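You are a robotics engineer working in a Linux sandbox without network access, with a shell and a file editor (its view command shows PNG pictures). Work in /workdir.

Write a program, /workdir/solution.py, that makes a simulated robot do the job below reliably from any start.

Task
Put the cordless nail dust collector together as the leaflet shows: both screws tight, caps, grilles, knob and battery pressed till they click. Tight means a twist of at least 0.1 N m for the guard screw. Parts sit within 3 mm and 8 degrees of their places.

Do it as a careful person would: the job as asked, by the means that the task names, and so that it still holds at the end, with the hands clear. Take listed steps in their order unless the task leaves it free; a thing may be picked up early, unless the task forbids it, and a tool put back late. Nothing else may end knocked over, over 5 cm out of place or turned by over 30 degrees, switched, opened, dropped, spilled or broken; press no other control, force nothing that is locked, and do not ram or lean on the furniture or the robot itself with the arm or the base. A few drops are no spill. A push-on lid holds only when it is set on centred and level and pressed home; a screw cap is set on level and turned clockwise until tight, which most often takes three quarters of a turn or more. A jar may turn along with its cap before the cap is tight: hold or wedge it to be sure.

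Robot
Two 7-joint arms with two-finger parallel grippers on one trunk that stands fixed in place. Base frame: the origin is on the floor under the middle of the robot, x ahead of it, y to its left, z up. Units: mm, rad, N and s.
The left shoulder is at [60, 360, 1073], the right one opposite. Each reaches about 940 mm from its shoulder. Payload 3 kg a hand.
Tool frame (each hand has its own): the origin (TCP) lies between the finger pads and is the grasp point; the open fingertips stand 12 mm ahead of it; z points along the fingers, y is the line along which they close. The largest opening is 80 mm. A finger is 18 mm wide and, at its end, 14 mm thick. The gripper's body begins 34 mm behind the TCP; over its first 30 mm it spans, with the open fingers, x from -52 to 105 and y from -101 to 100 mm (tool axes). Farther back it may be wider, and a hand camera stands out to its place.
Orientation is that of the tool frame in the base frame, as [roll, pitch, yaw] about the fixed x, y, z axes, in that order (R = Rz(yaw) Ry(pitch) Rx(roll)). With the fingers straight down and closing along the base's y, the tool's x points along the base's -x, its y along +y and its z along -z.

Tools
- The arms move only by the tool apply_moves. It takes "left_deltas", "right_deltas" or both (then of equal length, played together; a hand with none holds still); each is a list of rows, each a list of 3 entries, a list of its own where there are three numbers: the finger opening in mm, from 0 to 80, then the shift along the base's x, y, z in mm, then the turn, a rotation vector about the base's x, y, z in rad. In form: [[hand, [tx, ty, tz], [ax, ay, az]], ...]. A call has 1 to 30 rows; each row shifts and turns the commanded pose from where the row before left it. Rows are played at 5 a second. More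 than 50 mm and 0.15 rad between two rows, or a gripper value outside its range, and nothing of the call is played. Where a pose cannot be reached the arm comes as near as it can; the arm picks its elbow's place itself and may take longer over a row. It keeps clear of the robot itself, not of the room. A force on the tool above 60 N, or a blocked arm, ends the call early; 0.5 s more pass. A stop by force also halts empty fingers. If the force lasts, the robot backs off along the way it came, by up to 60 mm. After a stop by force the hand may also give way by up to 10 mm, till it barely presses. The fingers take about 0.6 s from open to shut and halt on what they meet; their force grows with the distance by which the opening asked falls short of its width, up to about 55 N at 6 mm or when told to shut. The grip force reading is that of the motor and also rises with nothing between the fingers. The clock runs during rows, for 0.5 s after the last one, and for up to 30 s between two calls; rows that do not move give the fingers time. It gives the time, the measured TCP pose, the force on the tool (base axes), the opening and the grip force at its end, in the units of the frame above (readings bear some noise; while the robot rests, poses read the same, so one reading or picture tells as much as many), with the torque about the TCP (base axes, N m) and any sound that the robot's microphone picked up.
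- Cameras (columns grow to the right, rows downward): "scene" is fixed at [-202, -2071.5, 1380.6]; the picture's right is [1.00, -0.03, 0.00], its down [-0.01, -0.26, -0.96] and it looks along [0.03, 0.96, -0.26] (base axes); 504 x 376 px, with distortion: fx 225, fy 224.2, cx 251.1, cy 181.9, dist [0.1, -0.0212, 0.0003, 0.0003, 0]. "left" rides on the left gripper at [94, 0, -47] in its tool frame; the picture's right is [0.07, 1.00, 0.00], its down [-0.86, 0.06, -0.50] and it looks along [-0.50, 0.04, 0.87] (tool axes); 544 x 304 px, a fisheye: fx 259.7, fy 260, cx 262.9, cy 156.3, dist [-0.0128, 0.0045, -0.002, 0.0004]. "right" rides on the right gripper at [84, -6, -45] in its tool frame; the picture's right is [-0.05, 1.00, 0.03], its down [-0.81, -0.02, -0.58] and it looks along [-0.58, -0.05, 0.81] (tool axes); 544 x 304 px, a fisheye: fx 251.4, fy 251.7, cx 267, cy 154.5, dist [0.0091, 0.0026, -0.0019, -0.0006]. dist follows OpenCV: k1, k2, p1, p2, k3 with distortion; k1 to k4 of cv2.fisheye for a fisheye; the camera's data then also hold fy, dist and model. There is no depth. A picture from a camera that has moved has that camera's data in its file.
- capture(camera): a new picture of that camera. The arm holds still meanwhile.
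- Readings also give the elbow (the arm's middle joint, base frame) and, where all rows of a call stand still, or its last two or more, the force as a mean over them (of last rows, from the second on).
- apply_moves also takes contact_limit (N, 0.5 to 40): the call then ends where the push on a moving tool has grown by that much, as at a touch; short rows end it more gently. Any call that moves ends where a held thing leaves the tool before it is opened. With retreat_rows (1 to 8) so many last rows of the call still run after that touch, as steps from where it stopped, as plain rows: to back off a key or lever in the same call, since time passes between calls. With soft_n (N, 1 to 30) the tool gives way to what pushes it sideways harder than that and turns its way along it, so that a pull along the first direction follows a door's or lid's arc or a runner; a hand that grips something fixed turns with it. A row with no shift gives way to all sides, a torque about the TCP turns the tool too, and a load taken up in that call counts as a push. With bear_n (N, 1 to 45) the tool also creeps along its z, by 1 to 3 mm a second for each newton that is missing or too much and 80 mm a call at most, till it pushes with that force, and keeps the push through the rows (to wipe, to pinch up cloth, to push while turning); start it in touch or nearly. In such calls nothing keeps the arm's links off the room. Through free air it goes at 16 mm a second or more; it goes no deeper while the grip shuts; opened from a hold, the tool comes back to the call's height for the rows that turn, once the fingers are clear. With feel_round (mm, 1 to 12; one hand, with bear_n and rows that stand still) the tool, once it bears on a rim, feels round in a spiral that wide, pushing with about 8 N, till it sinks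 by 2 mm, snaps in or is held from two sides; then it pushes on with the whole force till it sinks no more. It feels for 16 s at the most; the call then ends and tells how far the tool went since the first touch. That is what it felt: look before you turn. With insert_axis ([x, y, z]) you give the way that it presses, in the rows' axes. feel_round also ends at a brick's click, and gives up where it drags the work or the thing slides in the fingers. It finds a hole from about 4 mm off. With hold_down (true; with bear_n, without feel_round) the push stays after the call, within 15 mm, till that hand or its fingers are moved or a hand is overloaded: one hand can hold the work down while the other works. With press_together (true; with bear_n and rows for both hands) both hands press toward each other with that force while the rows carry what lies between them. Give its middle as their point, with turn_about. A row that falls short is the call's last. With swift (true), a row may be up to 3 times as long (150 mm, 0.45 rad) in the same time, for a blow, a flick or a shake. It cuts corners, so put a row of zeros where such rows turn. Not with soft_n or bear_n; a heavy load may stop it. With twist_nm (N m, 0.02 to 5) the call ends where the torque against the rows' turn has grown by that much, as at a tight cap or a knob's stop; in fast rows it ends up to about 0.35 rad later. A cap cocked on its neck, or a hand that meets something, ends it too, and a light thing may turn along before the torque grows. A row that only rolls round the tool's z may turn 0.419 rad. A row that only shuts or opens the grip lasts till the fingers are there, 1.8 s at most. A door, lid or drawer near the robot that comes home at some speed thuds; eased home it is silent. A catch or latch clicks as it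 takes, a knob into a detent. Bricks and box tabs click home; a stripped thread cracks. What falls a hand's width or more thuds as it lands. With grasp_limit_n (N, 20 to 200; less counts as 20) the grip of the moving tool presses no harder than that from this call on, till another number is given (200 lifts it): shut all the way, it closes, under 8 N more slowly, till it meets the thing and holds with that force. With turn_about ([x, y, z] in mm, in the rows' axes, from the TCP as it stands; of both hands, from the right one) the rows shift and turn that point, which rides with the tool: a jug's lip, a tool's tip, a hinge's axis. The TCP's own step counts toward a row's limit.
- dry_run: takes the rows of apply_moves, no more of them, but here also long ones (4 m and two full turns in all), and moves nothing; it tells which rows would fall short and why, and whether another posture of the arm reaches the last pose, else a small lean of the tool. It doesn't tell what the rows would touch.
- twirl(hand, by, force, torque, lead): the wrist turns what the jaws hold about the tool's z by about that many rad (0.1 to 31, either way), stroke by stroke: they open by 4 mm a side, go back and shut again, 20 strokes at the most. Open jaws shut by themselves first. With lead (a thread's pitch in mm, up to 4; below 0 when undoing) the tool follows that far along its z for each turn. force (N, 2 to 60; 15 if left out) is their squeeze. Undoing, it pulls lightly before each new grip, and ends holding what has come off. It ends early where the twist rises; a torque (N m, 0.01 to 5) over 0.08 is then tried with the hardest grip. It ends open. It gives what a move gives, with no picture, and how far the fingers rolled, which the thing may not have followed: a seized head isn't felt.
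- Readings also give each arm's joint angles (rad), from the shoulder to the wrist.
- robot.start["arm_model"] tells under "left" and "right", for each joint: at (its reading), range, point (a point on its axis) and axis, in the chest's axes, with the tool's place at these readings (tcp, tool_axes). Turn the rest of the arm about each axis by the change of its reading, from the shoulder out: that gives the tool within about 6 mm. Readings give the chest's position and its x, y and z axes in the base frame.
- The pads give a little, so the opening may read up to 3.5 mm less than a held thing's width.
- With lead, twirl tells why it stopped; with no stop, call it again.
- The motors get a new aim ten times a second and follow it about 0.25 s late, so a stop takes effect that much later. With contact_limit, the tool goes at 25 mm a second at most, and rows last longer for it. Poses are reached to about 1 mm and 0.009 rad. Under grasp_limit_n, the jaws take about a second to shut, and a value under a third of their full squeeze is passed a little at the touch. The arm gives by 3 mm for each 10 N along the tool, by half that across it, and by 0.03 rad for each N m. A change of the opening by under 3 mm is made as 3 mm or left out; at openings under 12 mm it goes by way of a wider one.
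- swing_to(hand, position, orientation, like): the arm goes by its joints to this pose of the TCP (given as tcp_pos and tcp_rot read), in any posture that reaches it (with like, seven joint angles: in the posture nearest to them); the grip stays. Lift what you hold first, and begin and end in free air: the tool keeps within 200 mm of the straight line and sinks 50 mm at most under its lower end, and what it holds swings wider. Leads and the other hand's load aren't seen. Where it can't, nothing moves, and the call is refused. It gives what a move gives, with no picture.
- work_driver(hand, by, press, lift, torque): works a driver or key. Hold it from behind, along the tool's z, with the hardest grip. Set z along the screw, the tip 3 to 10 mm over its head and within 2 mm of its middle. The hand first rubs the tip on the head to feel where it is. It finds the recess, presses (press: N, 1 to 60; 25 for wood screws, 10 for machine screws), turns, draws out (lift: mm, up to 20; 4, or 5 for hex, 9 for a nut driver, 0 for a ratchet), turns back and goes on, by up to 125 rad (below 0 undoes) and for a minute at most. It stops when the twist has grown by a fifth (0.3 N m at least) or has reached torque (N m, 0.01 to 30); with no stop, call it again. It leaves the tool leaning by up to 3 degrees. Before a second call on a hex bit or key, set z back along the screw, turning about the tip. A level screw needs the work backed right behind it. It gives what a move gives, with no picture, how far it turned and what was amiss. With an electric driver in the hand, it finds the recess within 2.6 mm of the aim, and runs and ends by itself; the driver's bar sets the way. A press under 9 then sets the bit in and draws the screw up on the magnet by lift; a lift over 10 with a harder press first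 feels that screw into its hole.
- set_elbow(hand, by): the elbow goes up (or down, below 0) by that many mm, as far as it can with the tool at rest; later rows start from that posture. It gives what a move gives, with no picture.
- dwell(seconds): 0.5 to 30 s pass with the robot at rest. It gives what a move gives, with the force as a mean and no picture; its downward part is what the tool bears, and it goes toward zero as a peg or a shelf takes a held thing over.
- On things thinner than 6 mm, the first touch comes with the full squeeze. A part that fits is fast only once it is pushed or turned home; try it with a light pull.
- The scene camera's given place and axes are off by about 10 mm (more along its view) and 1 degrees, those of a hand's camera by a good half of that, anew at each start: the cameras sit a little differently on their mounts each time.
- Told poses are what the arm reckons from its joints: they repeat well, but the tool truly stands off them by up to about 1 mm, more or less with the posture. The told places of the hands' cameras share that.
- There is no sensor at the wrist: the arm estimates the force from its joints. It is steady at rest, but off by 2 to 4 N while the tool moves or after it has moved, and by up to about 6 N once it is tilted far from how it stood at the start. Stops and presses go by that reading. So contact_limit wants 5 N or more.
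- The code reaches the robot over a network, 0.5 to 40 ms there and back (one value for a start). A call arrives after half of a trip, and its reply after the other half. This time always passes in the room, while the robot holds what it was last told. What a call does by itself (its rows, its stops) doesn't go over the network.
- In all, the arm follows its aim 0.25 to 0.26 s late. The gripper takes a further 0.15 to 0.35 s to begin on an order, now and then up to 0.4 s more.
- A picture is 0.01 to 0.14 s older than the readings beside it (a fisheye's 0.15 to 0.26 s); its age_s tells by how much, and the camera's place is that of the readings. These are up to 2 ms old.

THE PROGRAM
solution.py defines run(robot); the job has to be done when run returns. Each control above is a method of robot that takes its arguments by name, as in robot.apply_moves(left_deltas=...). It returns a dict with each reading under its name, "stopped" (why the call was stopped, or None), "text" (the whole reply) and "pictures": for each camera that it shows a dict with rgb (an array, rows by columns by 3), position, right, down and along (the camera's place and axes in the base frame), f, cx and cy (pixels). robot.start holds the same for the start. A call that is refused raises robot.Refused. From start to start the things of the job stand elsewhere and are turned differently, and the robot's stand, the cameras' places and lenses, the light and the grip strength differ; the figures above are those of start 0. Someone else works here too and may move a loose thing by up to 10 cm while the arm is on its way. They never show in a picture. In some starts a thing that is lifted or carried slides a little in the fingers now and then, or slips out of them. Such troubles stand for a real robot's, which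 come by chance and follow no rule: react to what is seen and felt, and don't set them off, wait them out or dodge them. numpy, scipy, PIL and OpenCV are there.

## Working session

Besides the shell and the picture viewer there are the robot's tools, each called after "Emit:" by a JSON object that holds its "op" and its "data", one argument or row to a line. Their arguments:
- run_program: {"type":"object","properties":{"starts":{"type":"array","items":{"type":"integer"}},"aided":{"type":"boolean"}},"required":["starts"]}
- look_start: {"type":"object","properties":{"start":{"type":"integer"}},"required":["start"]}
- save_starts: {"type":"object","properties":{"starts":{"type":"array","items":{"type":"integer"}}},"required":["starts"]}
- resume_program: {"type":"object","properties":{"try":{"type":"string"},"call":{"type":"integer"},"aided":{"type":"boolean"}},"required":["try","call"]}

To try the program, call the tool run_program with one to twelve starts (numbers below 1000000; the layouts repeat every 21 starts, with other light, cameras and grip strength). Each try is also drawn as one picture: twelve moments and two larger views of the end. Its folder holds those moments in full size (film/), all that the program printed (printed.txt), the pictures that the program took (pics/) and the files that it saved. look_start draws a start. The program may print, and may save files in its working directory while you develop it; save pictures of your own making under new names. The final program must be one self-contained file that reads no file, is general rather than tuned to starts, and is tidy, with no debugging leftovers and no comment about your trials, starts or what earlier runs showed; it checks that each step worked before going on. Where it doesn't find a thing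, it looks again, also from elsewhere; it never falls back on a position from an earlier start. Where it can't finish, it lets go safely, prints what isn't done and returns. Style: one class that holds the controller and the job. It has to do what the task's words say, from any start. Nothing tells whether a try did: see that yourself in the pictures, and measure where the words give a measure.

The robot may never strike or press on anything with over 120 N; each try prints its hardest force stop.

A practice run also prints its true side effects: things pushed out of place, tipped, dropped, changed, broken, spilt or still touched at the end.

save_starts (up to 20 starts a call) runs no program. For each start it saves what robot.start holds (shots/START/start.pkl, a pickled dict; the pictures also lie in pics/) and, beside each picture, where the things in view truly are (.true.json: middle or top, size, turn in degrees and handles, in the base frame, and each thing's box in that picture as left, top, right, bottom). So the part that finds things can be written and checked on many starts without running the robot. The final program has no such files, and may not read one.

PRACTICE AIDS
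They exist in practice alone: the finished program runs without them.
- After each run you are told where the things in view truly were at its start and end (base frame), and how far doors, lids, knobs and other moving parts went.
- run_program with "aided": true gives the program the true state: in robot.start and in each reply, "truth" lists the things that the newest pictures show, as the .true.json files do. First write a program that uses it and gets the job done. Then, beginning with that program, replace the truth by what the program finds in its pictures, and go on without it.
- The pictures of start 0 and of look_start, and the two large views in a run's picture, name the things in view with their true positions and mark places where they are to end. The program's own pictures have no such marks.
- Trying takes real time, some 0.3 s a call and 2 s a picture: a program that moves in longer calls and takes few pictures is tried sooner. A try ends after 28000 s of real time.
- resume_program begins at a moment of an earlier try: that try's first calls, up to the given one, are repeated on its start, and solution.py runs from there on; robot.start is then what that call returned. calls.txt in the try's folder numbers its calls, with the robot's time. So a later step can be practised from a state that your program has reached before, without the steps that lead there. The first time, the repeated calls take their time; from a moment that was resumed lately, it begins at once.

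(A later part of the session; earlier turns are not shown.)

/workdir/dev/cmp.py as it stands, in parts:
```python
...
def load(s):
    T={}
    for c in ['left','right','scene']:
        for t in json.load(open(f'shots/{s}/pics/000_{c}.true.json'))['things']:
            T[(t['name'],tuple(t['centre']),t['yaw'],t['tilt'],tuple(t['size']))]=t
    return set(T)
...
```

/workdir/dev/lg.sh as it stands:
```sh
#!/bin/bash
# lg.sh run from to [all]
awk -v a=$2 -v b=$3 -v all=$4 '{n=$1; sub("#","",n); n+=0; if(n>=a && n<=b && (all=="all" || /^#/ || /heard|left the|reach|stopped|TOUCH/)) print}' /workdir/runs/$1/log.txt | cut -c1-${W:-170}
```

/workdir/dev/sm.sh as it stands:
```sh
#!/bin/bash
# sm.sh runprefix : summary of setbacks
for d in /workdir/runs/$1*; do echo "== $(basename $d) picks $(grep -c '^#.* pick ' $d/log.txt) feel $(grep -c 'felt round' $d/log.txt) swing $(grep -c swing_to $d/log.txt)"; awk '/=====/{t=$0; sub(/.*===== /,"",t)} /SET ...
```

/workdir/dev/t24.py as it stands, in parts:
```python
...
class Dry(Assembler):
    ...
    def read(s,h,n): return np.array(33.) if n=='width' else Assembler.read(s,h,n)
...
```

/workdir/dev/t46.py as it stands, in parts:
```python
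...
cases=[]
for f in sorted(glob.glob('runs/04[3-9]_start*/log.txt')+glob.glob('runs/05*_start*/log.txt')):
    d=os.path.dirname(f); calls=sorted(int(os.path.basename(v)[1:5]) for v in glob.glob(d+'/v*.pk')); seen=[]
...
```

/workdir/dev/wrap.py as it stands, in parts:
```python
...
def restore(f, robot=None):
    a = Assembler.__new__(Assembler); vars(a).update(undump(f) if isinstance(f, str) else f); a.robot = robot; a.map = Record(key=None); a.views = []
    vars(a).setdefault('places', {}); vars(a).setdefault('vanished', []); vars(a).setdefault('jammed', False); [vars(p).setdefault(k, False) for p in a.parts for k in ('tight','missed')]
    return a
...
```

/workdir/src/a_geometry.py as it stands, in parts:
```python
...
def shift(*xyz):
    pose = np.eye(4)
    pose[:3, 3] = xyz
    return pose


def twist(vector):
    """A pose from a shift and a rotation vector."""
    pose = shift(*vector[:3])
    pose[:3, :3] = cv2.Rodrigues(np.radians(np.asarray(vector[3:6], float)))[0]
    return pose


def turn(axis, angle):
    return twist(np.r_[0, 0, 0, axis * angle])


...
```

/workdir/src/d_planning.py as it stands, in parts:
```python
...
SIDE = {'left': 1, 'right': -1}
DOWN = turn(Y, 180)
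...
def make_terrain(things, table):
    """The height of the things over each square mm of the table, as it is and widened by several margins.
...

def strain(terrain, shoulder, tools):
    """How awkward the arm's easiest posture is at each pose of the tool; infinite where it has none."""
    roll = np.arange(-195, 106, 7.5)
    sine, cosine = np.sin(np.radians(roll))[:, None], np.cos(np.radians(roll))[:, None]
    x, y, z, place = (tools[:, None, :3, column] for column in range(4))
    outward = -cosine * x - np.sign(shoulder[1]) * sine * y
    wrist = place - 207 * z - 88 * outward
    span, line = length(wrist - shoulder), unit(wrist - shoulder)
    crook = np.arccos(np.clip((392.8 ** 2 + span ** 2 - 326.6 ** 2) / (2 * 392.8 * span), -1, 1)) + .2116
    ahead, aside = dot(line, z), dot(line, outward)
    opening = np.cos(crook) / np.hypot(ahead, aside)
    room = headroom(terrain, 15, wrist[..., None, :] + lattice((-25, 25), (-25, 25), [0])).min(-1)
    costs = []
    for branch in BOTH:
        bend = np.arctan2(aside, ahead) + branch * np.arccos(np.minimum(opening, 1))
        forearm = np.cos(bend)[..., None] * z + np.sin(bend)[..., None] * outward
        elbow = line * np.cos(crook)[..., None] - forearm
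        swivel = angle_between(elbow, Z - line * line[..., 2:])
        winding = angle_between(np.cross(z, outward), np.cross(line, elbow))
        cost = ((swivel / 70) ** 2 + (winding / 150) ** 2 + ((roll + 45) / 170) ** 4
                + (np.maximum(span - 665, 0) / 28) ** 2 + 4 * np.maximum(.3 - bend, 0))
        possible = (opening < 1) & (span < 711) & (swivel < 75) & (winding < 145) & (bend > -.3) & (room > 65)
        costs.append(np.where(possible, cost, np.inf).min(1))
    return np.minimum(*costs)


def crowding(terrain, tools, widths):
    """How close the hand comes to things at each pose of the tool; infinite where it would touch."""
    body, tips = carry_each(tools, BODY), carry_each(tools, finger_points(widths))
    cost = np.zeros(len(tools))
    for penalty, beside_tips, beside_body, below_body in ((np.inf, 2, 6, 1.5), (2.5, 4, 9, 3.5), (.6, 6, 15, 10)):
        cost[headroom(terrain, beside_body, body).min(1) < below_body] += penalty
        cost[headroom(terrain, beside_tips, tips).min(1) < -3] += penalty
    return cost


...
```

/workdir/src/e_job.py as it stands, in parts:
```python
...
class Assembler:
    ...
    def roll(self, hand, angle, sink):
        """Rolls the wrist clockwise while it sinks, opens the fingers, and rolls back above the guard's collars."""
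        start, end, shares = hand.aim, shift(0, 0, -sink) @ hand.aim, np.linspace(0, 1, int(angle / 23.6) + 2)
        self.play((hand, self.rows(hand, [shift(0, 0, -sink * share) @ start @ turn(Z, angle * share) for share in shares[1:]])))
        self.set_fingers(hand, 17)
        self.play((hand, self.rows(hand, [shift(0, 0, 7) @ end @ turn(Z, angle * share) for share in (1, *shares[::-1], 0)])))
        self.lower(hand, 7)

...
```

Emit:
{"op": "run_program", "data": {
  "starts": [39,44,28,33,36,41,45],
  "aided": true
}}

```text
start 39: the program ran to its end; ended at 313 s after 118 calls; force stops 0; side effects: none; picture: runs/050_start39/film.png
truly, at the start (base frame, mm): fan guard middle [839.0, 240.0, 739.0], turned 74.0 degrees; fan wheel middle [715.0, 333.0, 736.0], turned 141.0 degrees; filter cartridge middle [792.0, -238.0, 737.0], turned 113.0 degrees; fan wheel middle [564.0, 14.0, 736.0], turned 104.0 degrees; filter cartridge middle [786.0, -325.0, 737.0], turned 88.0 degrees; wrist rest middle [632.0, 262.0, 746.0], turned 86.0 degrees; hub cap middle [593.0, -107.0, 732.0], turned 128.0 degrees; guard screw middle [726.0, -435.0, 732.0], turned -179.0 degrees; filter grille middle [810.0, -432.0, 733.0], turned -13.0 degrees; hub cap middle [584.0, 313.0, 732.0], turned 154.0 degrees; filter grille middle [647.0, -455.0, 733.0], turned 10.0 degrees; speed knob middle [650.0, -343.0, 735.0], turned 99.0 degrees; battery pack middle [721.0, -377.0, 737.0], turned -76.0 degrees; cross screwdriver middle [579.0, -336.0, 743.0], turned -94.0 degrees; dust collector housing middle [720.0, -55.0, 754.0], turned -94.0 degrees; dust collector board middle [715.0, -55.0, 729.0], turned -94.0 degrees
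truly, at the end (base frame, mm): fan guard middle [839.0, 240.0, 739.0], turned 74.0 degrees; filter cartridge middle [792.0, -238.0, 737.0], turned 113.0 degrees; fan wheel middle [564.0, 14.0, 736.0], turned 104.0 degrees; filter cartridge middle [786.0, -325.0, 737.0], turned 88.0 degrees; wrist rest middle [653.0, -50.0, 777.0], turned 86.0 degrees; hub cap middle [593.0, -107.0, 732.0], turned 128.0 degrees; guard screw middle [726.0, -436.0, 732.0], turned -139.0 degrees; filter grille middle [810.0, -432.0, 733.0], turned -13.0 degrees; guard screw middle [871.0, -342.0, 720.0], turned 68.0 degrees; filter grille middle [647.0, -455.0, 733.0], turned 10.0 degrees; speed knob middle [650.0, -343.0, 735.0], turned 99.0 degrees; battery pack middle [721.0, -377.0, 737.0], turned -76.0 degrees; cross screwdriver middle [579.0, -336.0, 743.0], turned -94.0 degrees
sim 313 real 732 cpu 173 calls 118 rss 521

start 44: the program ran to its end; ended at 414 s after 158 calls; force stops 0; side effects: none; picture: runs/050_start44/film.png
truly, at the start (base frame, mm): fan guard middle [912.0, 234.0, 745.0], turned 89.0 degrees; fan wheel middle [752.0, 214.0, 742.0], turned -79.0 degrees; filter cartridge middle [805.0, -314.0, 742.0], turned 156.0 degrees; fan wheel middle [593.0, 6.0, 742.0], turned -178.0 degrees; filter cartridge middle [790.0, -474.0, 742.0], turned 145.0 degrees; wrist rest middle [683.0, 131.0, 751.0], turned -172.0 degrees; hub cap middle [564.0, -121.0, 726.0], turned -45.0 degrees; filter grille middle [835.0, -567.0, 738.0], turned 40.0 degrees; hub cap middle [847.0, 227.0, 738.0], turned -51.0 degrees; guard screw middle [648.0, -272.0, 737.0], turned -160.0 degrees; filter grille middle [662.0, -511.0, 738.0], turned 46.0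 degrees; speed knob middle [570.0, -257.0, 741.0], turned -154.0 degrees; battery pack middle [709.0, -409.0, 756.0], turned 40.0 degrees; cross screwdriver middle [598.0, -403.0, 748.0], turned -96.0 degrees; dust collector housing middle [747.0, -127.0, 759.0], turned -96.0 degrees; dust collector board middle [742.0, -126.0, 735.0], turned -96.0 degrees
truly, at the end (base frame, mm): fan guard middle [912.0, 234.0, 745.0], turned 89.0 degrees; fan wheel middle [752.0, 214.0, 742.0], turned -79.0 degrees; filter cartridge middle [805.0, -314.0, 742.0], turned 156.0 degrees; fan wheel middle [593.0, 6.0, 742.0], turned -178.0 degrees; filter cartridge middle [790.0, -474.0, 742.0], turned 145.0 degrees; wrist rest middle [681.0, -120.0, 782.0], turned -96.0 degrees; hub cap middle [564.0, -121.0, 726.0], turned -45.0 degrees; guard screw middle [872.0, -424.0, 737.0], turned -56.0 degrees; filter grille middle [835.0, -567.0, 738.0], turned 40.0 degrees; hub cap middle [847.0, 227.0, 738.0], turned -51.0 degrees; guard screw middle [648.0, -272.0, 737.0], turned -160.0 degrees; filter grille middle [662.0, -511.0, 738.0], turned 46.0 degrees; speed knob middle [570.0, -257.0, 741.0], turned -154.0 degrees; battery pack middle [709.0, -409.0, 756.0], turned 40.0 degrees; cross screwdriver middle [598.0, -403.0, 748.0], turned -96.0 degrees
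sim 414 real 869 cpu 201 calls 158 rss 527

start 28: the program ran to its end; ended at 1825 s after 949 calls; force stops 0; side effects: none; picture: runs/050_start28/film.png
truly, at the start (base frame, mm): fan guard middle [829.0, 283.0, 742.0], turned 128.0 degrees; fan wheel middle [688.0, 317.0, 739.0], turned -173.0 degrees; filter cartridge middle [838.0, -253.0, 740.0], turned -109.0 degrees; fan wheel middle [707.0, 224.0, 739.0], turned 7.0 degrees; filter cartridge middle [812.0, -385.0, 740.0], turned -34.0 degrees; wrist rest middle [552.0, 250.0, 741.0], turned 102.0 degrees; hub cap middle [599.0, -27.0, 735.0], turned -106.0 degrees; guard screw middle [587.0, -90.0, 734.0], turned 50.0 degrees; filter grille middle [813.0, -481.0, 735.0], turned -85.0 degrees; hub cap middle [702.0, 88.0, 735.0], turned 120.0 degrees; filter grille middle [692.0, -457.0, 735.0], turned -8.0 degrees; speed knob middle [641.0, -392.0, 738.0], turned 106.0 degrees; battery pack middle [584.0, -210.0, 740.0], turned -180.0 degrees; cross screwdriver middle [602.0, -369.0, 745.0], turned -90.0 degrees; dust collector housing middle [723.0, -80.0, 756.0], turned -90.0 degrees; dust collector board middle [718.0, -80.0, 732.0], turned -90.0 degrees
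truly, at the end (base frame, mm): fan guard middle [725.0, -79.0, 784.0], turned 90.0 degrees; filter cartridge middle [726.0, -119.0, 786.0], turned -90.0 degrees; filter cartridge middle [726.0, -37.0, 786.0], turned -90.0 degrees; wrist rest middle [653.0, -79.0, 779.0], turned 90.0 degrees; guard screw middle [725.0, 15.0, 772.0], turned 45.0 degrees; filter grille middle [726.0, -119.0, 794.0], turned -90.0 degrees; guard screw middle [725.0, -173.0, 772.0], turned -129.0 degrees; filter grille middle [726.0, -37.0, 794.0], turned -90.0 degrees; speed knob middle [789.0, -9.0, 781.0], turned 156.0 degrees; battery pack middle [789.0, -119.0, 771.0], turned -90.0 degrees; cross screwdriver middle [601.0, -372.0, 745.0], turned -91.0 degrees
sim 1825 real 3174 cpu 376 calls 949 rss 532

start 33: the program ran to its end; ended at 1429 s after 791 calls; force stops 0; side effects: none; picture: runs/050_start33/film.png
truly, at the start (base frame, mm): fan guard middle [897.0, 218.0, 744.0], turned 104.0 degrees; fan wheel middle [730.0, 268.0, 741.0], turned -149.0 degrees; filter cartridge middle [807.0, -326.0, 742.0], turned -155.0 degrees; fan wheel middle [713.0, 149.0, 741.0], turned -138.0 degrees; filter cartridge middle [884.0, -413.0, 742.0], turned -175.0 degrees; wrist rest middle [632.0, 195.0, 750.0], turned 90.0 degrees; hub cap middle [594.0, -22.0, 737.0], turned -176.0 degrees; guard screw middle [597.0, -236.0, 736.0], turned -168.0 degrees; filter grille middle [832.0, -544.0, 737.0], turned 120.0 degrees; hub cap middle [587.0, 199.0, 737.0], turned -120.0 degrees; guard screw middle [697.0, -583.0, 724.0], turned 36.0 degrees; filter grille middle [746.0, -474.0, 737.0], turned -83.0 degrees; speed knob middle [594.0, -103.0, 740.0],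 turned -89.0 degrees; battery pack middle [714.0, -394.0, 742.0], turned -14.0 degrees; dust collector housing middle [744.0, -114.0, 758.0], turned -90.0 degrees; dust collector board middle [739.0, -114.0, 734.0], turned -90.0 degrees
truly, at the end (base frame, mm): fan guard middle [749.0, -117.0, 786.0], turned 91.0 degrees; filter cartridge middle [749.0, -158.0, 788.0], turned -88.0 degrees; filter cartridge middle [748.0, -76.0, 788.0], turned -89.0 degrees; wrist rest middle [677.0, -118.0, 781.0], turned 92.0 degrees; guard screw middle [746.0, -23.0, 774.0], turned 58.0 degrees; filter grille middle [748.0, -76.0, 796.0], turned 92.0 degrees; filter grille middle [749.0, -158.0, 796.0], turned -88.0 degrees; speed knob middle [810.0, -45.0, 783.0], turned -52.0 degrees; battery pack middle [814.0, -155.0, 773.0], turned 92.0 degrees; cross screwdriver middle [630.0, -407.0, 747.0], turned -90.0 degrees
sim 1430 real 2591 cpu 262 calls 791 rss 538

start 36: the program ran to its end; ended at 1920 s after 994 calls; force stops 1, the hardest at 64 N; side effects: none; picture: runs/050_start36/film.png
truly, at the start (base frame, mm): fan guard middle [825.0, 268.0, 734.0], turned -79.0 degrees; fan wheel middle [663.0, 389.0, 731.0], turned 34.0 degrees; filter cartridge middle [795.0, -214.0, 732.0], turned 26.0 degrees; fan wheel middle [702.0, 248.0, 731.0], turned -161.0 degrees; filter cartridge middle [915.0, -323.0, 732.0], turned 177.0 degrees; wrist rest middle [593.0, 45.0, 739.0], turned 97.0 degrees; hub cap middle [661.0, 127.0, 727.0], turned 137.0 degrees; guard screw middle [714.0, -251.0, 727.0], turned -120.0 degrees; filter grille middle [928.0, -434.0, 728.0], turned -60.0 degrees; hub cap middle [880.0, 124.0, 727.0], turned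 -89.0 degrees; guard screw middle [732.0, -364.0, 727.0], turned -84.0 degrees; filter grille middle [805.0, -474.0, 726.0], turned 155.0 degrees; speed knob middle [744.0, -327.0, 730.0], turned 144.0 degrees; battery pack middle [817.0, -297.0, 745.0], turned 104.0 degrees; cross screwdriver middle [678.0, -328.0, 738.0], turned -85.0 degrees; dust collector housing middle [770.0, -28.0, 749.0], turned -85.0 degrees
truly, at the end (base frame, mm): fan guard middle [772.0, -32.0, 776.0], turned -86.0 degrees; filter cartridge middle [775.0, -73.0, 778.0], turned -86.0 degrees; filter cartridge middle [769.0, 8.0, 778.0], turned -86.0 degrees; wrist rest middle [700.0, -37.0, 772.0], turned 95.0 degrees; guard screw middle [764.0, 62.0, 765.0], turned 50.0 degrees; filter grille middle [775.0, -73.0, 787.0], turned -86.0 degrees; guard screw middle [779.0, -126.0, 765.0], turned -152.0 degrees; filter grille middle [769.0, 8.0, 787.0], turned 94.0 degrees; speed knob middle [830.0, 43.0, 773.0], turned 117.0 degrees; battery pack middle [839.0, -67.0, 763.0], turned 95.0 degrees; cross screwdriver middle [678.0, -329.0, 738.0], turned -85.0 degrees
sim 1920 real 3350 cpu 562 calls 994 rss 530

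start 41: the program ran to its end; ended at 1028 s after 437 calls; force stops 0; side effects: dx board hangs over the edge; the hand isn't clear of dx screw1; picture: runs/050_start41/film.png
truly, at the start (base frame, mm): fan guard middle [846.0, 268.0, 749.0], turned -95.0 degrees; fan wheel middle [722.0, 360.0, 746.0], turned 143.0 degrees; filter cartridge middle [861.0, -244.0, 747.0], turned -84.0 degrees; fan wheel middle [672.0, 190.0, 746.0], turned 52.0 degrees; filter cartridge middle [847.0, -347.0, 747.0], turned 42.0 degrees; wrist rest middle [609.0, 49.0, 754.0], turned 86.0 degrees; hub cap middle [560.0, 42.0, 730.0], turned -137.0 degrees; filter grille middle [832.0, -479.0, 743.0], turned 142.0 degrees; hub cap middle [527.0, 236.0, 730.0], turned 84.0 degrees; guard screw middle [560.0, -35.0, 729.0], turned -146.0 degrees; filter grille middle [727.0, -453.0, 743.0], turned 162.0 degrees; speed knob middle [876.0, -121.0, 745.0], turned -24.0 degrees; battery pack middle [736.0, -344.0, 747.0], turned -78.0 degrees; dust collector housing middle [746.0, -53.0, 764.0], turned -87.0 degrees; dust collector board middle [741.0, -53.0, 739.0], turned -87.0 degrees; cross screwdriver middle [642.0, -349.0, 752.0], turned -87.0 degrees
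truly, at the end (base frame, mm): fan guard middle [641.0, -61.0, 791.0], turned -87.0 degrees; fan wheel middle [639.0, -19.0, 758.0], turned 136.0 degrees; filter cartridge middle [753.0, -249.0, 747.0], turned -84.0 degrees; fan wheel middle [644.0, -101.0, 758.0], turned 85.0 degrees; filter cartridge middle [739.0, -352.0, 747.0], turned 43.0 degrees; wrist rest middle [681.0, 165.0, 754.0], turned 63.0 degrees; hub cap middle [643.0, -101.0, 772.0], turned -7.0 degrees; guard screw middle [758.0, -38.0, 741.0], turned -113.0 degrees; filter grille middle [725.0, -484.0, 743.0], turned 142.0 degrees; guard screw middle [631.0, 261.0, 741.0], turned 170.0 degrees; filter grille middle [620.0, -459.0, 743.0], turned 162.0 degrees; speed knob middle [766.0, -126.0, 745.0], turned -24.0 degrees; battery pack middle [627.0, -350.0, 747.0], turned -77.0 degrees; dust collector housing middle [636.0, -60.0, 764.0], turned -87.0 degrees; dust collector board middle [630.0, -59.0, 739.0], turned -87.0 degrees; cross screwdriver middle [532.0, -355.0, 752.0], turned -86.0 degrees
HALT the arm does not get there
sim 1028 real 1674 cpu 278 calls 434 rss 513

start 45: the program ran to its end; ended at 1461 s after 807 calls; force stops 0; side effects: none; picture: runs/050_start45/film.png
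truly, at the start (base frame, mm): fan guard middle [829.0, 135.0, 749.0], turned 89.0 degrees; fan wheel middle [708.0, 255.0, 746.0], turned -27.0 degrees; filter cartridge middle [816.0, -457.0, 747.0], turned -66.0 degrees; fan wheel middle [731.0, 170.0, 746.0], turned 7.0 degrees; filter cartridge middle [670.0, -454.0, 747.0], turned -174.0 degrees; wrist rest middle [623.0, 182.0, 756.0], turned 125.0 degrees; hub cap middle [582.0, 73.0, 742.0], turned -62.0 degrees; filter grille middle [888.0, -542.0, 743.0], turned -93.0 degrees; hub cap middle [635.0, -303.0, 742.0], turned -128.0 degrees; guard screw middle [584.0, -81.0, 742.0], turned -7.0 degrees; filter grille middle [808.0, -337.0, 743.0], turned -125.0 degrees; speed knob middle [583.0, -50.0, 745.0], turned -144.0 degrees; battery pack middle [588.0, -261.0, 747.0], turned 166.0 degrees; dust collector housing middle [731.0, -144.0, 764.0], turned -90.0 degrees; dust collector board middle [726.0, -144.0, 739.0], turned -90.0 degrees; cross screwdriver middle [611.0, -434.0, 753.0], turned -90.0 degrees
truly, at the end (base frame, mm): fan guard middle [737.0, -146.0, 791.0], turned 87.0 degrees; filter cartridge middle [735.0, -186.0, 793.0], turned -92.0 degrees; filter cartridge middle [738.0, -104.0, 793.0], turned -92.0 degrees; wrist rest middle [665.0, -142.0, 787.0], turned 87.0 degrees; guard screw middle [741.0, -51.0, 780.0], turned 102.0 degrees; filter grille middle [735.0, -186.0, 802.0], turned -92.0 degrees; guard screw middle [733.0, -239.0, 780.0], turned -117.0 degrees; filter grille middle [738.0, -104.0, 802.0], turned -92.0 degrees; speed knob middle [804.0, -78.0, 788.0], turned -118.0 degrees; battery pack middle [799.0, -188.0, 778.0], turned -92.0 degrees; cross screwdriver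 middle [615.0, -441.0, 753.0], turned -90.0 degrees
sim 1461 real 2545 cpu 232 calls 807 rss 531
```

```bash
cd /workdir; dev/sm.sh 050 | cut -c1-220; grep -E "plan|SETBACK|=====|drag|inspect" runs/050_start41/log.txt | tail -30 | cut -c1-200
```

```text
== 050_start28 picks 23 feel 6 swing 0
[draw the board nearer] #66 SETBACK the fingers met something
[fit grille 2] #667 SETBACK it slipped out of the fingers
[fit rest 1] #832 SETBACK the grip missed
[fit rest 1] #864 SETBACK the grip missed
== 050_start33 picks 17 feel 1 swing 0
== 050_start36 picks 20 feel 1 swing 1
[fit filter 1] #546 SETBACK it slipped out of the fingers
[fit filter 1] #591 SETBACK it is not in its seat
[fit filter 2] #654 SETBACK no hand can get at it
[fit rest 1] #871 SETBACK it is not in its seat
[fit rest 1] #910 SETBACK it is not in its seat
== 050_start39 picks 2 feel 0 swing 0
[fit rest 1] #54 SETBACK it slipped out of the fingers
== 050_start41 picks 14 feel 1 swing 3
[fit screw 1]   312 l n23 t654/1191 [631.5  51.3 820.9] w9.9/31 left hand out of reach, approached as far as the arm can: row 19 (row 19: joint 6, 7 at its end (1 i
[fit screw 1]   318 l n16 t676/1222 [634.9  50.1 824.3] w9.9/31 left hand out of reach, approached as far as the arm can: row 12 (row 12: joint 6, 7 at its end (1 i
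[fit screw 1] #318 SETBACK the arm does not get there
[fit screw 1]   367 l n23 t821/1411 [631.2  50.5 821.2] w9.9/31 left hand out of reach, approached as far as the arm can: row 19 (row 19: joint 6, 7 at its end (1 i
[fit screw 1]   373 l n16 t844/1443 [633.5  53.7 818.6] w9.9/31 left hand out of reach, approached as far as the arm can: row 12 (row 12: joint 6, 7 at its end (1 i
[fit screw 1] #373 SETBACK the arm does not get there
[fit screw 1]   422 l n24 t988/1623 [630.9  50.9 821.3] w9.9/32 left hand out of reach, approached as far as the arm can: row 20 (row 20: joint 6, 7 at its end (1 i
[fit screw 1]   428 l n16 t1011/1653 [631.5  55.  818.5] w9.9/31 left hand out of reach, approached as far as the arm can: row 12 (row 12: joint 6, 7 at its end (1 
[fit screw 1] #428 SETBACK the arm does not get there
== 050_start44 picks 3 feel 0 swing 2
== 050_start45 picks 20 feel 4 swing 1
[fit screw 1] #208 SETBACK it is no longer there
#263 ===== fit guard 1
#267 inspect 0.69 guard@[737. 262. 749.] err[ 0.7 -0.1  0.1] t0/0
#267 plan guard 0.07 left 1 direct <[737. 262. 761.] [0. 0.] -5> <[640. -58. 803.] [-0.  0.] 3>
#285 ===== fit screw 1
#285 plan screw inf left 0 direct <[628. 243. 746.] [74.  4.] -87> <[636.  34. 803.] [-0. -0.] -67>
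#285 plan screw inf left 0 direct <[770. -32. 746.] [-33.  66.] 26> <[636.  34. 803.] [-0. -0.] -67>
#289 inspect 0.88 screw@[628. 259. 741.] err[0.1 0.4 0.4] t74/74
#289 plan screw inf left 0 direct <[628. 244. 746.] [74. -0.] -90> <[636.  34. 803.] [-0. -0.] -67>
#289 plan screw 2.89 left 2 direct <[628. 248. 750.] [-0.  0.] 90> <[636.  39. 800.] [-74.   9.] 83>
#289 plan screw inf left 0 direct <[628. 244. 746.] [74. -0.] -90> <[636.  34. 803.] [-0. -0.] -67>
#289 plan screw inf left 0 direct <[628. 244. 746.] [74. -0.] -90> <[636.  34. 803.] [-0. -0.] -67>
#293 inspect 0.96 rest@[634. 125. 754.] err[ 0.1  0.6 -0. ] t1/0
#293 plan rest 5.12 left 18 [ 58. 222. -42.] <[634. 125. 773.] [0. 0.] 3> <[680. 166. 773.] [-0.  0.] -117>
#304 plan screw 3.92 left 2 direct <[628. 248. 750.] [-0.  0.] 90> <[633.  39. 800.] [-62. -41.] 123>
#318 SETBACK the arm does not get there
#350 inspect 0.84 screw@[630. 260. 741.] err[0.6 0.1 0.4] t74/74
#355 inspect 1.00 screw@[758. -38. 741.] err[-0.4  0.2  0.4] t74/74
#355 plan screw 4.92 left 2 direct <[630. 249. 750.] [-0.  0.] 90> <[633.  37. 800.] [-62. -41.] 123>
#355 plan screw 5.93 right 2 direct <[768. -33. 750.] [-0.  0.] -154> <[633.  37. 800.] [-62. -41.] 123>
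#360 inspect 0.91 screw@[630. 260. 741.] err[0.6 0.1 0.4] t74/74
#360 plan screw 4.92 left 2 direct <[630. 249. 750.] [-0.  0.] 90> <[633.  37. 800.] [-62. -41.] 123>
#373 SETBACK the arm does not get there
#405 inspect 0.83 screw@[629. 262. 741.] err[0.2 0.7 0.4] t74/74
#410 inspect 1.00 screw@[758. -39. 741.] err[-0.4 -0.5  0.4] t74/74
#410 plan screw 5.92 left 2 direct <[629. 250. 750.] [-0.  0.] 90> <[633.  37. 800.] [-62. -41.] 123>
#410 plan screw 5.96 right 2 direct <[768. -33. 750.] [0. 0.] -150> <[633.  37. 800.] [-62. -41.] 123>
#415 inspect 0.79 screw@[630. 262. 741.] err[0.6 0.7 0.4] t74/74
#415 plan screw 5.96 left 2 direct <[630. 250. 750.] [ 0. -0.] 94> <[633.  37. 800.] [-62. -41.] 123>
#428 SETBACK the arm does not get there
#434 ===== halt
```

```bash
cd /workdir && W=420 dev/lg.sh 050_start41 304 322 all; python3 - <<'E'
exec(open('/workdir/dev/off.py').read())
a=restore('runs/050_start41/ck0434.pk')
print(a.reading.get('left_joint angles'))
import pickle
s=pickle.load(open('shots/20/start.pkl','rb')) if os.path.exists('shots/20/start.pkl') else pickle.load(open(glob.glob('shots/*/start.pkl')[0],'rb'))
for k,v in s['arm_model']['left'].items(): print(k,v)
E
```

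```text
  304 l n2 t630/1158 [680.8 166.1 796.6] F [-3. -0. -3.] M-0.02 w41.2/0 
#304 plan screw 3.92 left 2 direct <[628. 248. 750.] [-0.  0.] 90> <[633.  39. 800.] [-62. -41.] 123>
  305 l n30 t637/1164 [631.5 241.9 799.9] F [ 0. -2. -2.] M0.03 w19.1/0 
  306 l n5 t638/1165 [628.2 248.3 781.3] F [-2. -2. -1.] M-0.21 w19.1/0 
#307 pick screw left <[628. 248. 750.] [-0.  0.] 90> 1.15 53 [-1.2  2.   0. ] screw@[628. 259. 741.] err[0.1 0.4 0.4] t74/74
  308 l n7 t640/1168 [628.4 247.2 749.7] F [-1. -2. -0.] M0.05 w19.1/0 conta=8 
  309 l n2 t642/1173 [628.2 247.3 749.5] F [-1. -2. -1.] M0.03 w9.9/31 grasp=200 
  310 l n3 t643/1175 [627.6 248.1 773.6] F [-2. -1.  1.] M-0.18 w9.9/31 
  311 l n30 t650/1185 [602.5 154.3 804.6] F [-3. -2. -2.] M0.22 w9.9/31 
  312 l n23 t654/1191 [631.5  51.3 820.9] F [-3. -2. -0.] M0.28 w9.9/31 left hand out of reach, approached as far as the arm can: row 19 (row 19: joint 6, 7 at its end (1 is at the shoulder); short by 12.0 mm and 0.122 rad)
  313 l n7 t656/1194 [ 631.    51.4 1002.6] F [-4.  0.  0.] M0.31 w9.9/31 
  314 l n30 t663/1203 [ 631.8   51.2 1002.7] F [-1.  0. -0.] M-0.06 w9.9/32 
  315 l n6 t664/1206 [ 631.8   51.1 1002.2] F [-1. -1. -0.] M-0.07 w9.9/31 
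  316 l swing_to n0 t666/1208 [ 599.1  520.6 1010.2] F [-1. -0. -1.] M-0.13 w9.9/31 
  317 l n30 t673/1218 [622.  157.5 822.2] F [ 0. -1. -0.] M-0.15 w9.9/32 
  318 l n16 t676/1222 [634.9  50.1 824.3] F [-2. -2. -1.] M0.28 w9.9/31 left hand out of reach, approached as far as the arm can: row 12 (row 12: joint 6, 7 at its end (1 is at the shoulder); short by 8.0 mm and 0.07 rad)
#318 SETBACK the arm does not get there
  319 l n30 t683/1232 [603.  200.4 784.9] F [-1. -2. -0.] M-0.12 w9.9/31 
  320 l n21 t687/1239 [629.  247.6 778.6] F [-1. -2.  0.] M-0.14 w9.9/31 
  321 l n5 t689/1241 [628.8 247.7 753.9] F [-0. -1.  2.] M-0.10 w9.9/31 conta=8 
  322 l n4 t690/1243 [629.  247.5 749.4] F [ 0. -0.  2.] M-0.10 w9.9/31 conta=6 
[0.789, 0.717, -0.571, 2.035, 0.696, 0.586, 1.367]
at [0.11362, -0.10647, 0.06981, 2.23612, 0.00785, 1.01386, 0.17506]
range [[-2.86234, 2.86234], [-1.72788, 1.72788], [-2.86234, 2.86234], [0.10472, 3.03687], [-2.86234, 2.86234], [-0.57596, 3.12414], [-3.64774, 2.07694]]
point [[60.0, 360.0, 0.0], [60.0, 360.0, 0.0], [26.6, 363.8, 314.2], [107.3, 348.8, 323.0], [470.6, 282.6, 189.2], [470.6, 282.6, 189.2], [557.0, 267.0, 82.0]]
axis [[0.0, 0.0, -1.0], [0.1134, 0.9936, 0.0], [0.1056, -0.0121, -0.9943], [0.182, 0.9833, 0.0074], [-0.8343, 0.1504, 0.5304], [0.1779, 0.9841, 0.0007], [0.0019, -0.0011, 1.0]]
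slides [False, False, False, False, False, False, False]
tcp [556.8, 267.1, -18.0]
tool_axes [[-1.0, 0.0038, 0.0019], [0.0038, 1.0, 0.0011], [-0.0019, 0.0011, -1.0]]
```

```bash
cd /workdir && grep -c "out of reach" runs/04[3-9]*/log.txt runs/050*/log.txt | grep -v ":0"; cat > dev/t48.py <<'E'
"""wrist bend of the tilted goals in all logs"""
exec(open('/workdir/dev/off.py').read())
import inspect as I
src=open('src/d_planning.py').read(); s=src[src.index('def strain'):src.index('def crowding')].replace('def strain','def strain2').replace("costs.append(np.where(possible, cost, np.inf).min(1))","c=np.where(possible, cost, np.inf)[0]; k=c.argmin(); costs.append((c[k],roll[k],bend[0,k],swivel[0,k],winding[0,k],span[0,k]))").replace("np.minimum(*costs)","min(costs)").replace(" & (room > 65)","")
exec(s); T=make_terrain([],0); R=[]
for f in sorted(glob.glob('runs/04[3-9]_start*/log.txt')+glob.glob('runs/05*_start*/log.txt')):
    L=open(f).read().split('\n'); last=None
    for i,l in enumerate(L):
        m=re.match(r'#(\d+) plan (\w+) (\S+) (\w+) .*> <\[([^]]*)\] \[([^]]*)\] (\S+)>',l)
        if m: last=m
        if re.match(r'#\d+ pick',l) and last:
            m=last; p=np.array(m[5].split(),float); le=np.array(m[6].split(),float); tool=twist(np.r_[p,le,0])@turn(Z,float(m[7]))@DOWN
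            r=strain2(T,np.array([60,360*SIDE[m[4]],1073.]),(shift(0,0,35)@tool)[None]); bad=any('out of reach' in x for x in L[i:i+9])
            R.append((r[2],f[5:-8],m[1],m[2],m[4],np.round(r,2),bad))
R.sort(key=lambda r:r[0]); print(len(R))
for r in R[:16]+[r for r in R[16:] if r[-1]]: print(*r[1:])
E
python3 dev/t48.py
```

```text
runs/043_start8/log.txt:1
runs/045_start15/log.txt:6
runs/045_start19/log.txt:1
runs/045_start3/log.txt:4
runs/049_start28/log.txt:5
runs/049_start39/log.txt:1
runs/050_start41/log.txt:6
853
046_start42 621 grille right [  0.11  -7.5    0.3   16.58  32.82 537.27] False
046_start42 176 guard right [  0.11   0.     0.3   17.99  29.17 548.5 ] False
048_start37 158 cap right [   0.14 -105.      0.31    5.32   52.18  479.56] False
049_start39 504 screw left [  0.27  15.     0.32  28.48  43.94 526.59] False
047_start23 284 screw right [  0.01   0.     0.34   1.07   3.18 424.96] False
047_start29 61 knob right [  0.02 -82.5    0.34   5.82  12.15 454.69] False
048_start37 230 screw right [  0.   -37.5    0.35   0.06   0.18 425.59] False
043_start8 61 knob right [  0.02 -82.5    0.35   6.09  11.01 460.07] False
043_start12 62 fan right [  0.   -22.5    0.36   3.76   0.81 523.07] False
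045_start15 574 driver right [  0.01 -82.5    0.37   3.68   4.52 447.21] False
050_start45 75 fan right [  0.01 -45.     0.38   1.78  11.78 501.75] False
045_start3 61 fan right [  0.01 -45.     0.38   1.71  11.85 504.07] False
047_start25 352 screw right [   0.05 -120.      0.38    5.01   13.31  436.07] False
047_start24 61 fan right [  0.01 -45.     0.38   1.77  11.67 505.7 ] False
048_start28 306 screw right [  0.   -60.     0.4    0.12   0.3  465.59] False
050_start45 619 grille right [  0.02  15.     0.41   4.76   4.01 490.92] False
050_start41 360 screw left [  0.86   7.5    0.79  14.86 134.38 510.1 ] True
050_start41 415 screw left [  0.86   7.5    0.79  14.86 134.38 510.1 ] True
050_start41 304 screw left [  0.85   7.5    0.79  14.95 134.14 509.38] True
```

```bash
cd /workdir && sed -i 's/R.sort(key=lambda r:r\[0\])/R.sort(key=lambda r:-r[5][4])/' dev/t48.py && python3 dev/t48.py; grep -h "out of reach" runs/043_start8/log.txt runs/045_start{15,19,3}/log.txt runs/049_start{28,39}/log.txt | cut -c1-250
```

```text
853
050_start41 360 screw left [  0.86   7.5    0.79  14.86 134.38 510.1 ] True
050_start41 415 screw left [  0.86   7.5    0.79  14.86 134.38 510.1 ] True
050_start41 304 screw left [  0.85   7.5    0.79  14.95 134.14 509.38] True
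047_start28 627 grille right [  0.58 -67.5    0.56  19.76 105.55 541.95] False
049_start39 519 screw left [  0.39  45.     1.26   1.86  83.14 649.02] False
048_start36 236 screw left [  0.36  37.5    1.22   5.6   81.51 603.95] False
050_start28 359 screw right [  0.39  30.     1.01  16.78  81.29 536.01] False
046_start18 182 screw left [  0.37  45.     1.23   4.51  80.93 647.86] False
049_start36 456 screw left [  0.35  37.5    1.2    7.19  80.26 602.8 ] False
049_start36 523 screw left [  0.35  37.5    1.2    7.19  80.26 602.8 ] False
045_start14 244 screw right [  0.34  37.5    1.44   3.82  80.07 608.19] False
043_start14 240 screw right [  0.34  37.5    1.42   2.61  79.17 607.2 ] False
043_start15 203 screw left [  0.35  37.5    1.18   8.9   79.   602.06] False
048_start28 320 screw right [  0.4   30.     0.95  21.2   78.41 531.13] False
045_start15 204 screw left [  0.35  37.5    1.17   9.96  78.22 601.1 ] False
048_start37 246 screw left [  0.3   37.5    1.3    6.65  72.66 587.45] False
  313 r n24 t646/1100 [ 618.3 -340.6  797.9] F [-1.  1.  2.] M0.19 w19.1/0 right hand out of reach, approached as far as the arm can: row 20 (row 20: joint 1, 3, 7 at its end (1 is at the shoulder); short by 3.0 mm and 0.087 rad)
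  518 r n28 t951/1696 [600.5  36.9 937.4] F [ 0. -0. -2.] M0.06 w32.4/39 right hand out of reach, approached as far as the arm can: row 6 (row 6: joint 5, 6 at its end (1 is at the shoulder); short by 16.0 mm and 0.122 rad)
  520 r n24 t953/1699 [599.7  35.7 942.1] F [ 0. -1. -3.] M0.00 w32.4/39 right hand out of reach, approached as far as the arm can: row 2 (row 2: joint 5, 6 at its end (1 is at the shoulder); short by 12.0 mm and 0.122 rad)
  525 r n15 t962/1714 [597.8 -50.7 904.3] F [ 1.  0. -1.] M0.19 w80.0/0 right hand out of reach, approached as far as the arm can: row 4 (row 4: joint 5, 6 at its end (1 is at the shoulder); short by 30.0 mm and 0.087 rad)
  526 r n2 t963/1714 [597.  -51.4 912.7] F [ 1.  1. -0.] M0.15 w80.0/0 right hand out of reach, approached as far as the arm can: row 1 (row 1: joint 5, 6 at its end (1 is at the shoulder); short by 29.0 mm and 0.0 rad)
  543 l n18 t998/1743 [660.3  22.6 894.6] F [1. 2. 0.] M0.02 w79.3/0 left hand out of reach, approached as far as the arm can: row 14 (row 14: joint 1 at its end (1 is at the shoulder); short by 8.0 mm and 0.105 rad)
  544 l n2 t999/1744 [661.   25.4 918.5] F [ 1. -0.  0.] M-0.05 w79.3/0 left hand out of reach, approached as far as the arm can: row 1 (row 1: joint 1 at its end (1 is at the shoulder); short by 24.0 mm and 0.0 rad)
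  951 l n26 t1794/2993 [755.6 281.1 855. ] F [-2.  0. -2.] M0.20 w80.0/0 left hand out of reach, approached as far as the arm can: row 23 (row 23: joint 1, 7 at its end (1 is at the shoulder); short by 3.0 mm and 0.087 rad)
  395 l n10 t806/1361 [ 600.4 -172.9  898.4] F [-0.  2. -0.] M-0.03 w80.0/0 left hand out of reach, approached as far as the arm can: row 4 (row 4: joint 1, 2 at its end (1 is at the shoulder); short by 8.0 mm and 0.07 rad)
  425 l n10 t849/1431 [ 599.2 -174.9  898.1] F [-1.  1. -2.] M0.10 w80.0/0 left hand out of reach, approached as far as the arm can: row 5 (row 5: joint 1, 2 at its end (1 is at the shoulder); short by 4.0 mm and 0.035 rad)
  600 l n18 t1116/1848 [566.9 -44.2 914.2] F [-0.  0. -1.] M-0.23 w80.0/0 left hand out of reach, approached as far as the arm can: row 5 (row 5: joint 1 at its end (1 is at the shoulder); short by 8.0 mm and 0.105 rad)
  601 l n2 t1117/1848 [568.7 -42.6 947.6] F [-1. -0. -2.] M-0.06 w80.0/0 left hand out of reach, approached as far as the arm can: row 1 (row 1: joint 1 at its end (1 is at the shoulder); short by 11.0 mm and 0.0 rad)
  314 l n2 t744/1704 [ 669.5 -116.1  804.7] F [ 8. 16. 18.] M0.03 w17.9/51 left hand out of reach, approached as far as the arm can: row 1 (row 1: the arm is stretched; short by 8.0 mm and 0.017 rad)|
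  324 l n3 t768/1777 [ 671.2 -110.1  792.7] F [ 2. -0.  0.] M-0.11 w17.9/51 bear_=12 feel_=3 left hand out of reach, approached as far as the arm can: row 3 (row 3: the arm is stretched; short by 0.0 mm and 0.0 rad)|the left tool went since the first
  328 l n4 t772/1789 [ 665.2 -118.1  810.1] F [ 8. 12. 14.] M-0.01 w17.8/51 left hand out of reach, approached as far as the arm can: row 3 (row 3: the arm is stretched; short by 9.0 mm and 0.0 rad)|
  330 l n3 t773/1795 [ 665.6 -116.6  806.5] F [14. 18. 23.] M0.12 w17.8/51 left hand out of reach, approached as far as the arm can: row 2 (row 2: the arm is stretched; short by 11.0 mm and 0.017 rad)|
  342 l n3 t799/1877 [ 666.9 -114.3  804. ] F [-0.  6.  8.] M-0.22 w17.9/52 bear_=12 feel_=3 left hand out of reach, approached as far as the arm can: row 3 (row 3: the arm is stretched; short by 0.0 mm and 0.0 rad)|the left tool went since the first
#1375 SETBACK it lay out of reach
```

```bash
cd /workdir && W=170 dev/lg.sh 050_start28 44 67 all | tail -26; echo; W=170 dev/lg.sh 050_start28 800 900 | grep -v "find\|housing" | tail -32
```

```text
  44 r n16 t138/362 [ 600.  -519.8 1010.2] F [ 0.  1. -1.] M0.01 w79.7/0 
  45 l n16 t143/365 [662.6 218.7 850.2] F [ 1. -0. -1.] M-0.01 w79.7/0 
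  47 l n9 t145/368 [459.2 183.2 850.6] F [ 1. -2. -0.] M0.02 w79.7/0 
#48 inspect 0.85 rest@[552. 250. 741.] err[ 0.1 -0.3  0.1] t32/33
#48 plan rest 6.71 right 0 [  30. -234.  -42.] <[547. 250. 751.] [ -0. -22.] 103> <[ 752. -314.  758.] [ 0. -0.] 75>
  49 l n16 t165/398 [ 599.8  519.8 1009.8] F [ 1. -2. -0.] M-0.03 w79.7/0 
  50 r n24 t171/402 [536.1 246.9 780.6] F [-1. -0. -1.] M-0.08 w45.8/0 
#51 pick rest right <[547. 250. 751.] [ -0. -22.] 103> 0.91 52 [-0.9 -0.4  0.1] rest@[551. 249. 741.] err[-0.6 -0.5 -0.2] t22/33
  52 r n7 t173/404 [546.6 249.9 751. ] F [-1.  0. -1.] M0.07 w45.8/0 conta=8 
  53 r n2 t175/408 [547.2 249.  751. ] F [-0. -0. -1.] M-0.04 w35.5/51 grasp=200 
  54 r n3 t176/410 [547.3 249.  775.2] F [-1. -0. -2.] M-0.08 w35.5/51 
  55 r n30 t183/418 [ 748.8 -202.6  820.9] F [-1.  1. -2.] M0.05 w35.5/50 
  56 r n10 t185/421 [ 751.3 -314.6  786.1] F [-0. -0.  0.] M0.04 w35.5/50 
  57 r n5 t187/423 [ 751.6 -315.2  763. ] F [-1.  0. -1.] M0.09 w35.5/50 conta=8 
  58 r n4 t188/425 [ 751.7 -315.1  758.6] F [-0.  1. -1.] M0.14 w35.5/50 conta=6 TOUCH4
  59 r n2 t190/429 [ 751.6 -315.1  758.6] F [-0.  1. -1.] M0.14 w43.5/0 
  60 r n2 t190/432 [ 751.6 -315.1  758.6] F [-0.  0. -1.] M0.12 w43.5/0 
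  61 r n2 t191/435 [ 751.5 -315.2  782. ] F [ 0.  0. -2.] M-0.11 w43.5/0 
  62 r n16 t195/439 [ 599.9 -520.2 1009.7] F [-1.  1. -0.] M0.00 w43.5/0 
  63 l n14 t200/443 [646.1 169.4 785.7] F [ 2.  1. -0.] M0.01 w0.0/39 
  64 l n9 t202/445 [645.4 169.9 745.5] F [ 2.  0. -3.] M0.11 w0.0/40 conta=8 
  65 r n12 t205/447 [ 706.7 -326.6  786.1] F [0. 1. 0.] M0.08 w0.0/39 
  66 r n9 t207/450 [ 706.3 -327.1  762.4] F [-0. -1.  0.] M0.02 w0.0/39 conta=8 TOUCH8
#66 SETBACK the fingers met something
  67 r n13 t210/454 [ 599.8 -520.  1010.1] F [-0.  1. -1.] M0.00 w0.0/39 

#800 held 0.75 49 [ 0.2 -0.  -0.1] [-0.2 -0.1  0. ] knob@[725. -10. 797.] err[-0.4 -0.7  0.3] t0/2
  802 r n7 t1513/2669 [725.1  -7.3 800. ] F [-0.  0.  0.] M-0.10 w24.5/51 conta=7 TOUCH5
#802 lowered [0.2 0.8 9.8] of 9.50
#806 pushed [-0.2  0.5  9.8]
  807 r n3 t1520/2698 [723.4  -8.7 791.2] F [-1. -1.  2.] M-0.13 w24.5/51 bear_=12 feel_=3 the right tool went since the first touch: [-1.9, -1.1, -8.8]|stopped in row 3 
#807 felt round [-1.5 -0.6  1. ]
#810 seated 0.76 40 [-1.3 -0.2 -0.1 -0.3 -0.4 -0. ] knob@[725. -10. 782.] err[ 1.6 -0.8 -0.5] t0/0
  813 r n8 t1528/2711 [725.   -9.6 802.5] F [-0.  0.  0.] M-0.04 w0.0/35 conta=6 TOUCH6
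  820 r n1 t1533/2731 [724.8 -10.1 800.9] F [-6. -4. 43.] M-0.06 w0.0/35 heard: snap
#821 pressed -1.23 ['snap']
#822 ===== fit rest 1
#826 inspect 0.89 rest@[ 683. -316.  745.] err[-0.1 -1.1  0.3] t33/33
#826 plan rest 5.50 right 0 direct <[ 679. -316.  756.] [ -2. -14.] 84> <[589. -79. 791.] [ 0. -0.] 90>
#828 pick rest right <[ 679. -316.  756.] [ -2. -14.] 84> 0.91 53 [-0.1  0.7 -0.8] rest@[ 681. -316.  746.] err[-1.5 -0.9  0.7] t14/33
#832 SETBACK the grip missed
#853 board board@[650. -80. 732.] err[-0.1 -0.1  0.4] t0/0
#858 inspect 0.92 rest@[ 683. -316.  745.] err[-0.2 -0.6  0.4] t32/33
#858 plan rest 5.50 right 1 direct <[ 679. -315.  756.] [ -2. -14.] 84> <[589. -80. 791.] [-0.  0.] 90>
#860 pick rest right <[ 679. -315.  756.] [ -2. -14.] 84> 0.92 54 [-0.1  0.1 -0.8] rest@[ 681. -315.  746.] err[-1.6 -0.4  0.7] t14/33
#864 SETBACK the grip missed
#885 board board@[650. -80. 732.] err[-0.2 -0.1  0.4] t0/0
#890 inspect 0.93 rest@[ 683. -316.  745.] err[-0.6 -0.6  0.5] t32/33
#890 plan rest 6.04 right 18 direct <[ 677. -315.  764.] [ -1. -14.] 84> <[589. -80. 799.] [0. 0.] 90>
#892 pick rest right <[ 677. -315.  764.] [ -1. -14.] 84> 0.92 59 [-0.1  0.  -0.7] rest@[ 682. -315.  746.] err[-2.  -0.4  0.7] t14/33
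#897   slid? 0.44 0.56 [-1.  -0.1  6.9  0.  -0.1 -0.3]
#897 held 0.44 38 [ 0.3 -0.7 -0.2] [-0.3  1.   0.2] rest@[590. -80. 819.] err[-2.  -0.7  0.8] t1/16
#899 held 0.85 75 [-0.4 -0.4  0.8] [-0.2 -1.3 -0.4] rest@[589. -78. 794.] err[-1.8  0.1 -0.3] t1/17
```

```bash
cd /workdir && grep -n "stopped\|force" runs/050_start36/log.txt | cut -c1-250 | head; W=170 dev/lg.sh 050_start36 835 935 | grep -v "find\|housing" | tail -42
```

```text
397:  335 r n3 t669/1277 [ 690.7 -138.2  785.9] F [ 1.  0. -0.] M0.05 w9.6/40 bear_=12 feel_=3 the right tool went since the first touch: [-2.1, -1.2, 0.0]|stopped in row 3 (right hand): it sank and bears again, or is held from two sides; the command
619:  546 r n30 t1027/1887 [678.6  -0.  826.2] F [-2.  2. -2.] M-0.18 w19.1/0 stopped in row 30 (right hand): the held thing left the tool; the commanded pose is now the measured one
712:  635 r n6 t1236/2245 [ 704.  -220.5  754.5] F [-2.  2. -1.] M-0.23 w8.1/4 conta=15 |stopped in row 4 (right hand): the force on the tool passed its limit at 64 N (the readings are from after the stop); the commanded pose is now the measured one
#836 pick rest left <[540. -94. 748.] [  2. -24.] -85> 0.91 55 [-0.5  0.2 -0.3] rest@[545. -94. 738.] err[-0.1  0.2  0.3] t24/33
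#841 held 0.84 44 [-0.6  0.3  0.4] [-0.3 -0.3 -0. ] rest@[612. -46. 811.] err[-0.6 -0.  -0.2] t0/4
#843 held 0.87 89 [-0.   0.1  0.1] [-0.8  0.1 -0. ] rest@[611. -45. 787.] err[-0.2  0.1  0.5] t1/4
  845 l n7 t1616/2882 [612.5 -45.2 793.9] F [ 1. -0.  0.] M0.07 w33.9/39 conta=7 |TOUCH5
#845 lowered [0.4 0.  8.7] of 9.00
#850 pushed [0.4 0.5 6. ]
#853 seated 0.69 48 [ 0.3 -0.6  6.7 -4.1  0.   1. ] rest@[611. -45. 773.] err[-1.1 -0.  -4.1] t0/4
  855 l n5 t1626/2902 [612.1 -45.7 808.3] F [ 1. -0.  3.] M0.10 w0.0/31 conta=8 |TOUCH5
#870 pressed 5.79 []
#871 SETBACK it is not in its seat
#892 board board@[673. -38. 725.] err[0.6 0.2 0.7] t0/0
  894 r n5 t1704/3014 [612.3 -44.8 807.1] F [-1.  4.  0.] M-0.07 w0.0/31 conta=8 |TOUCH5
#909 pressed 5.85 []
#910 SETBACK it is not in its seat
#931 board board@[673. -38. 725.] err[0.5 0.3 0.7] t0/0
```

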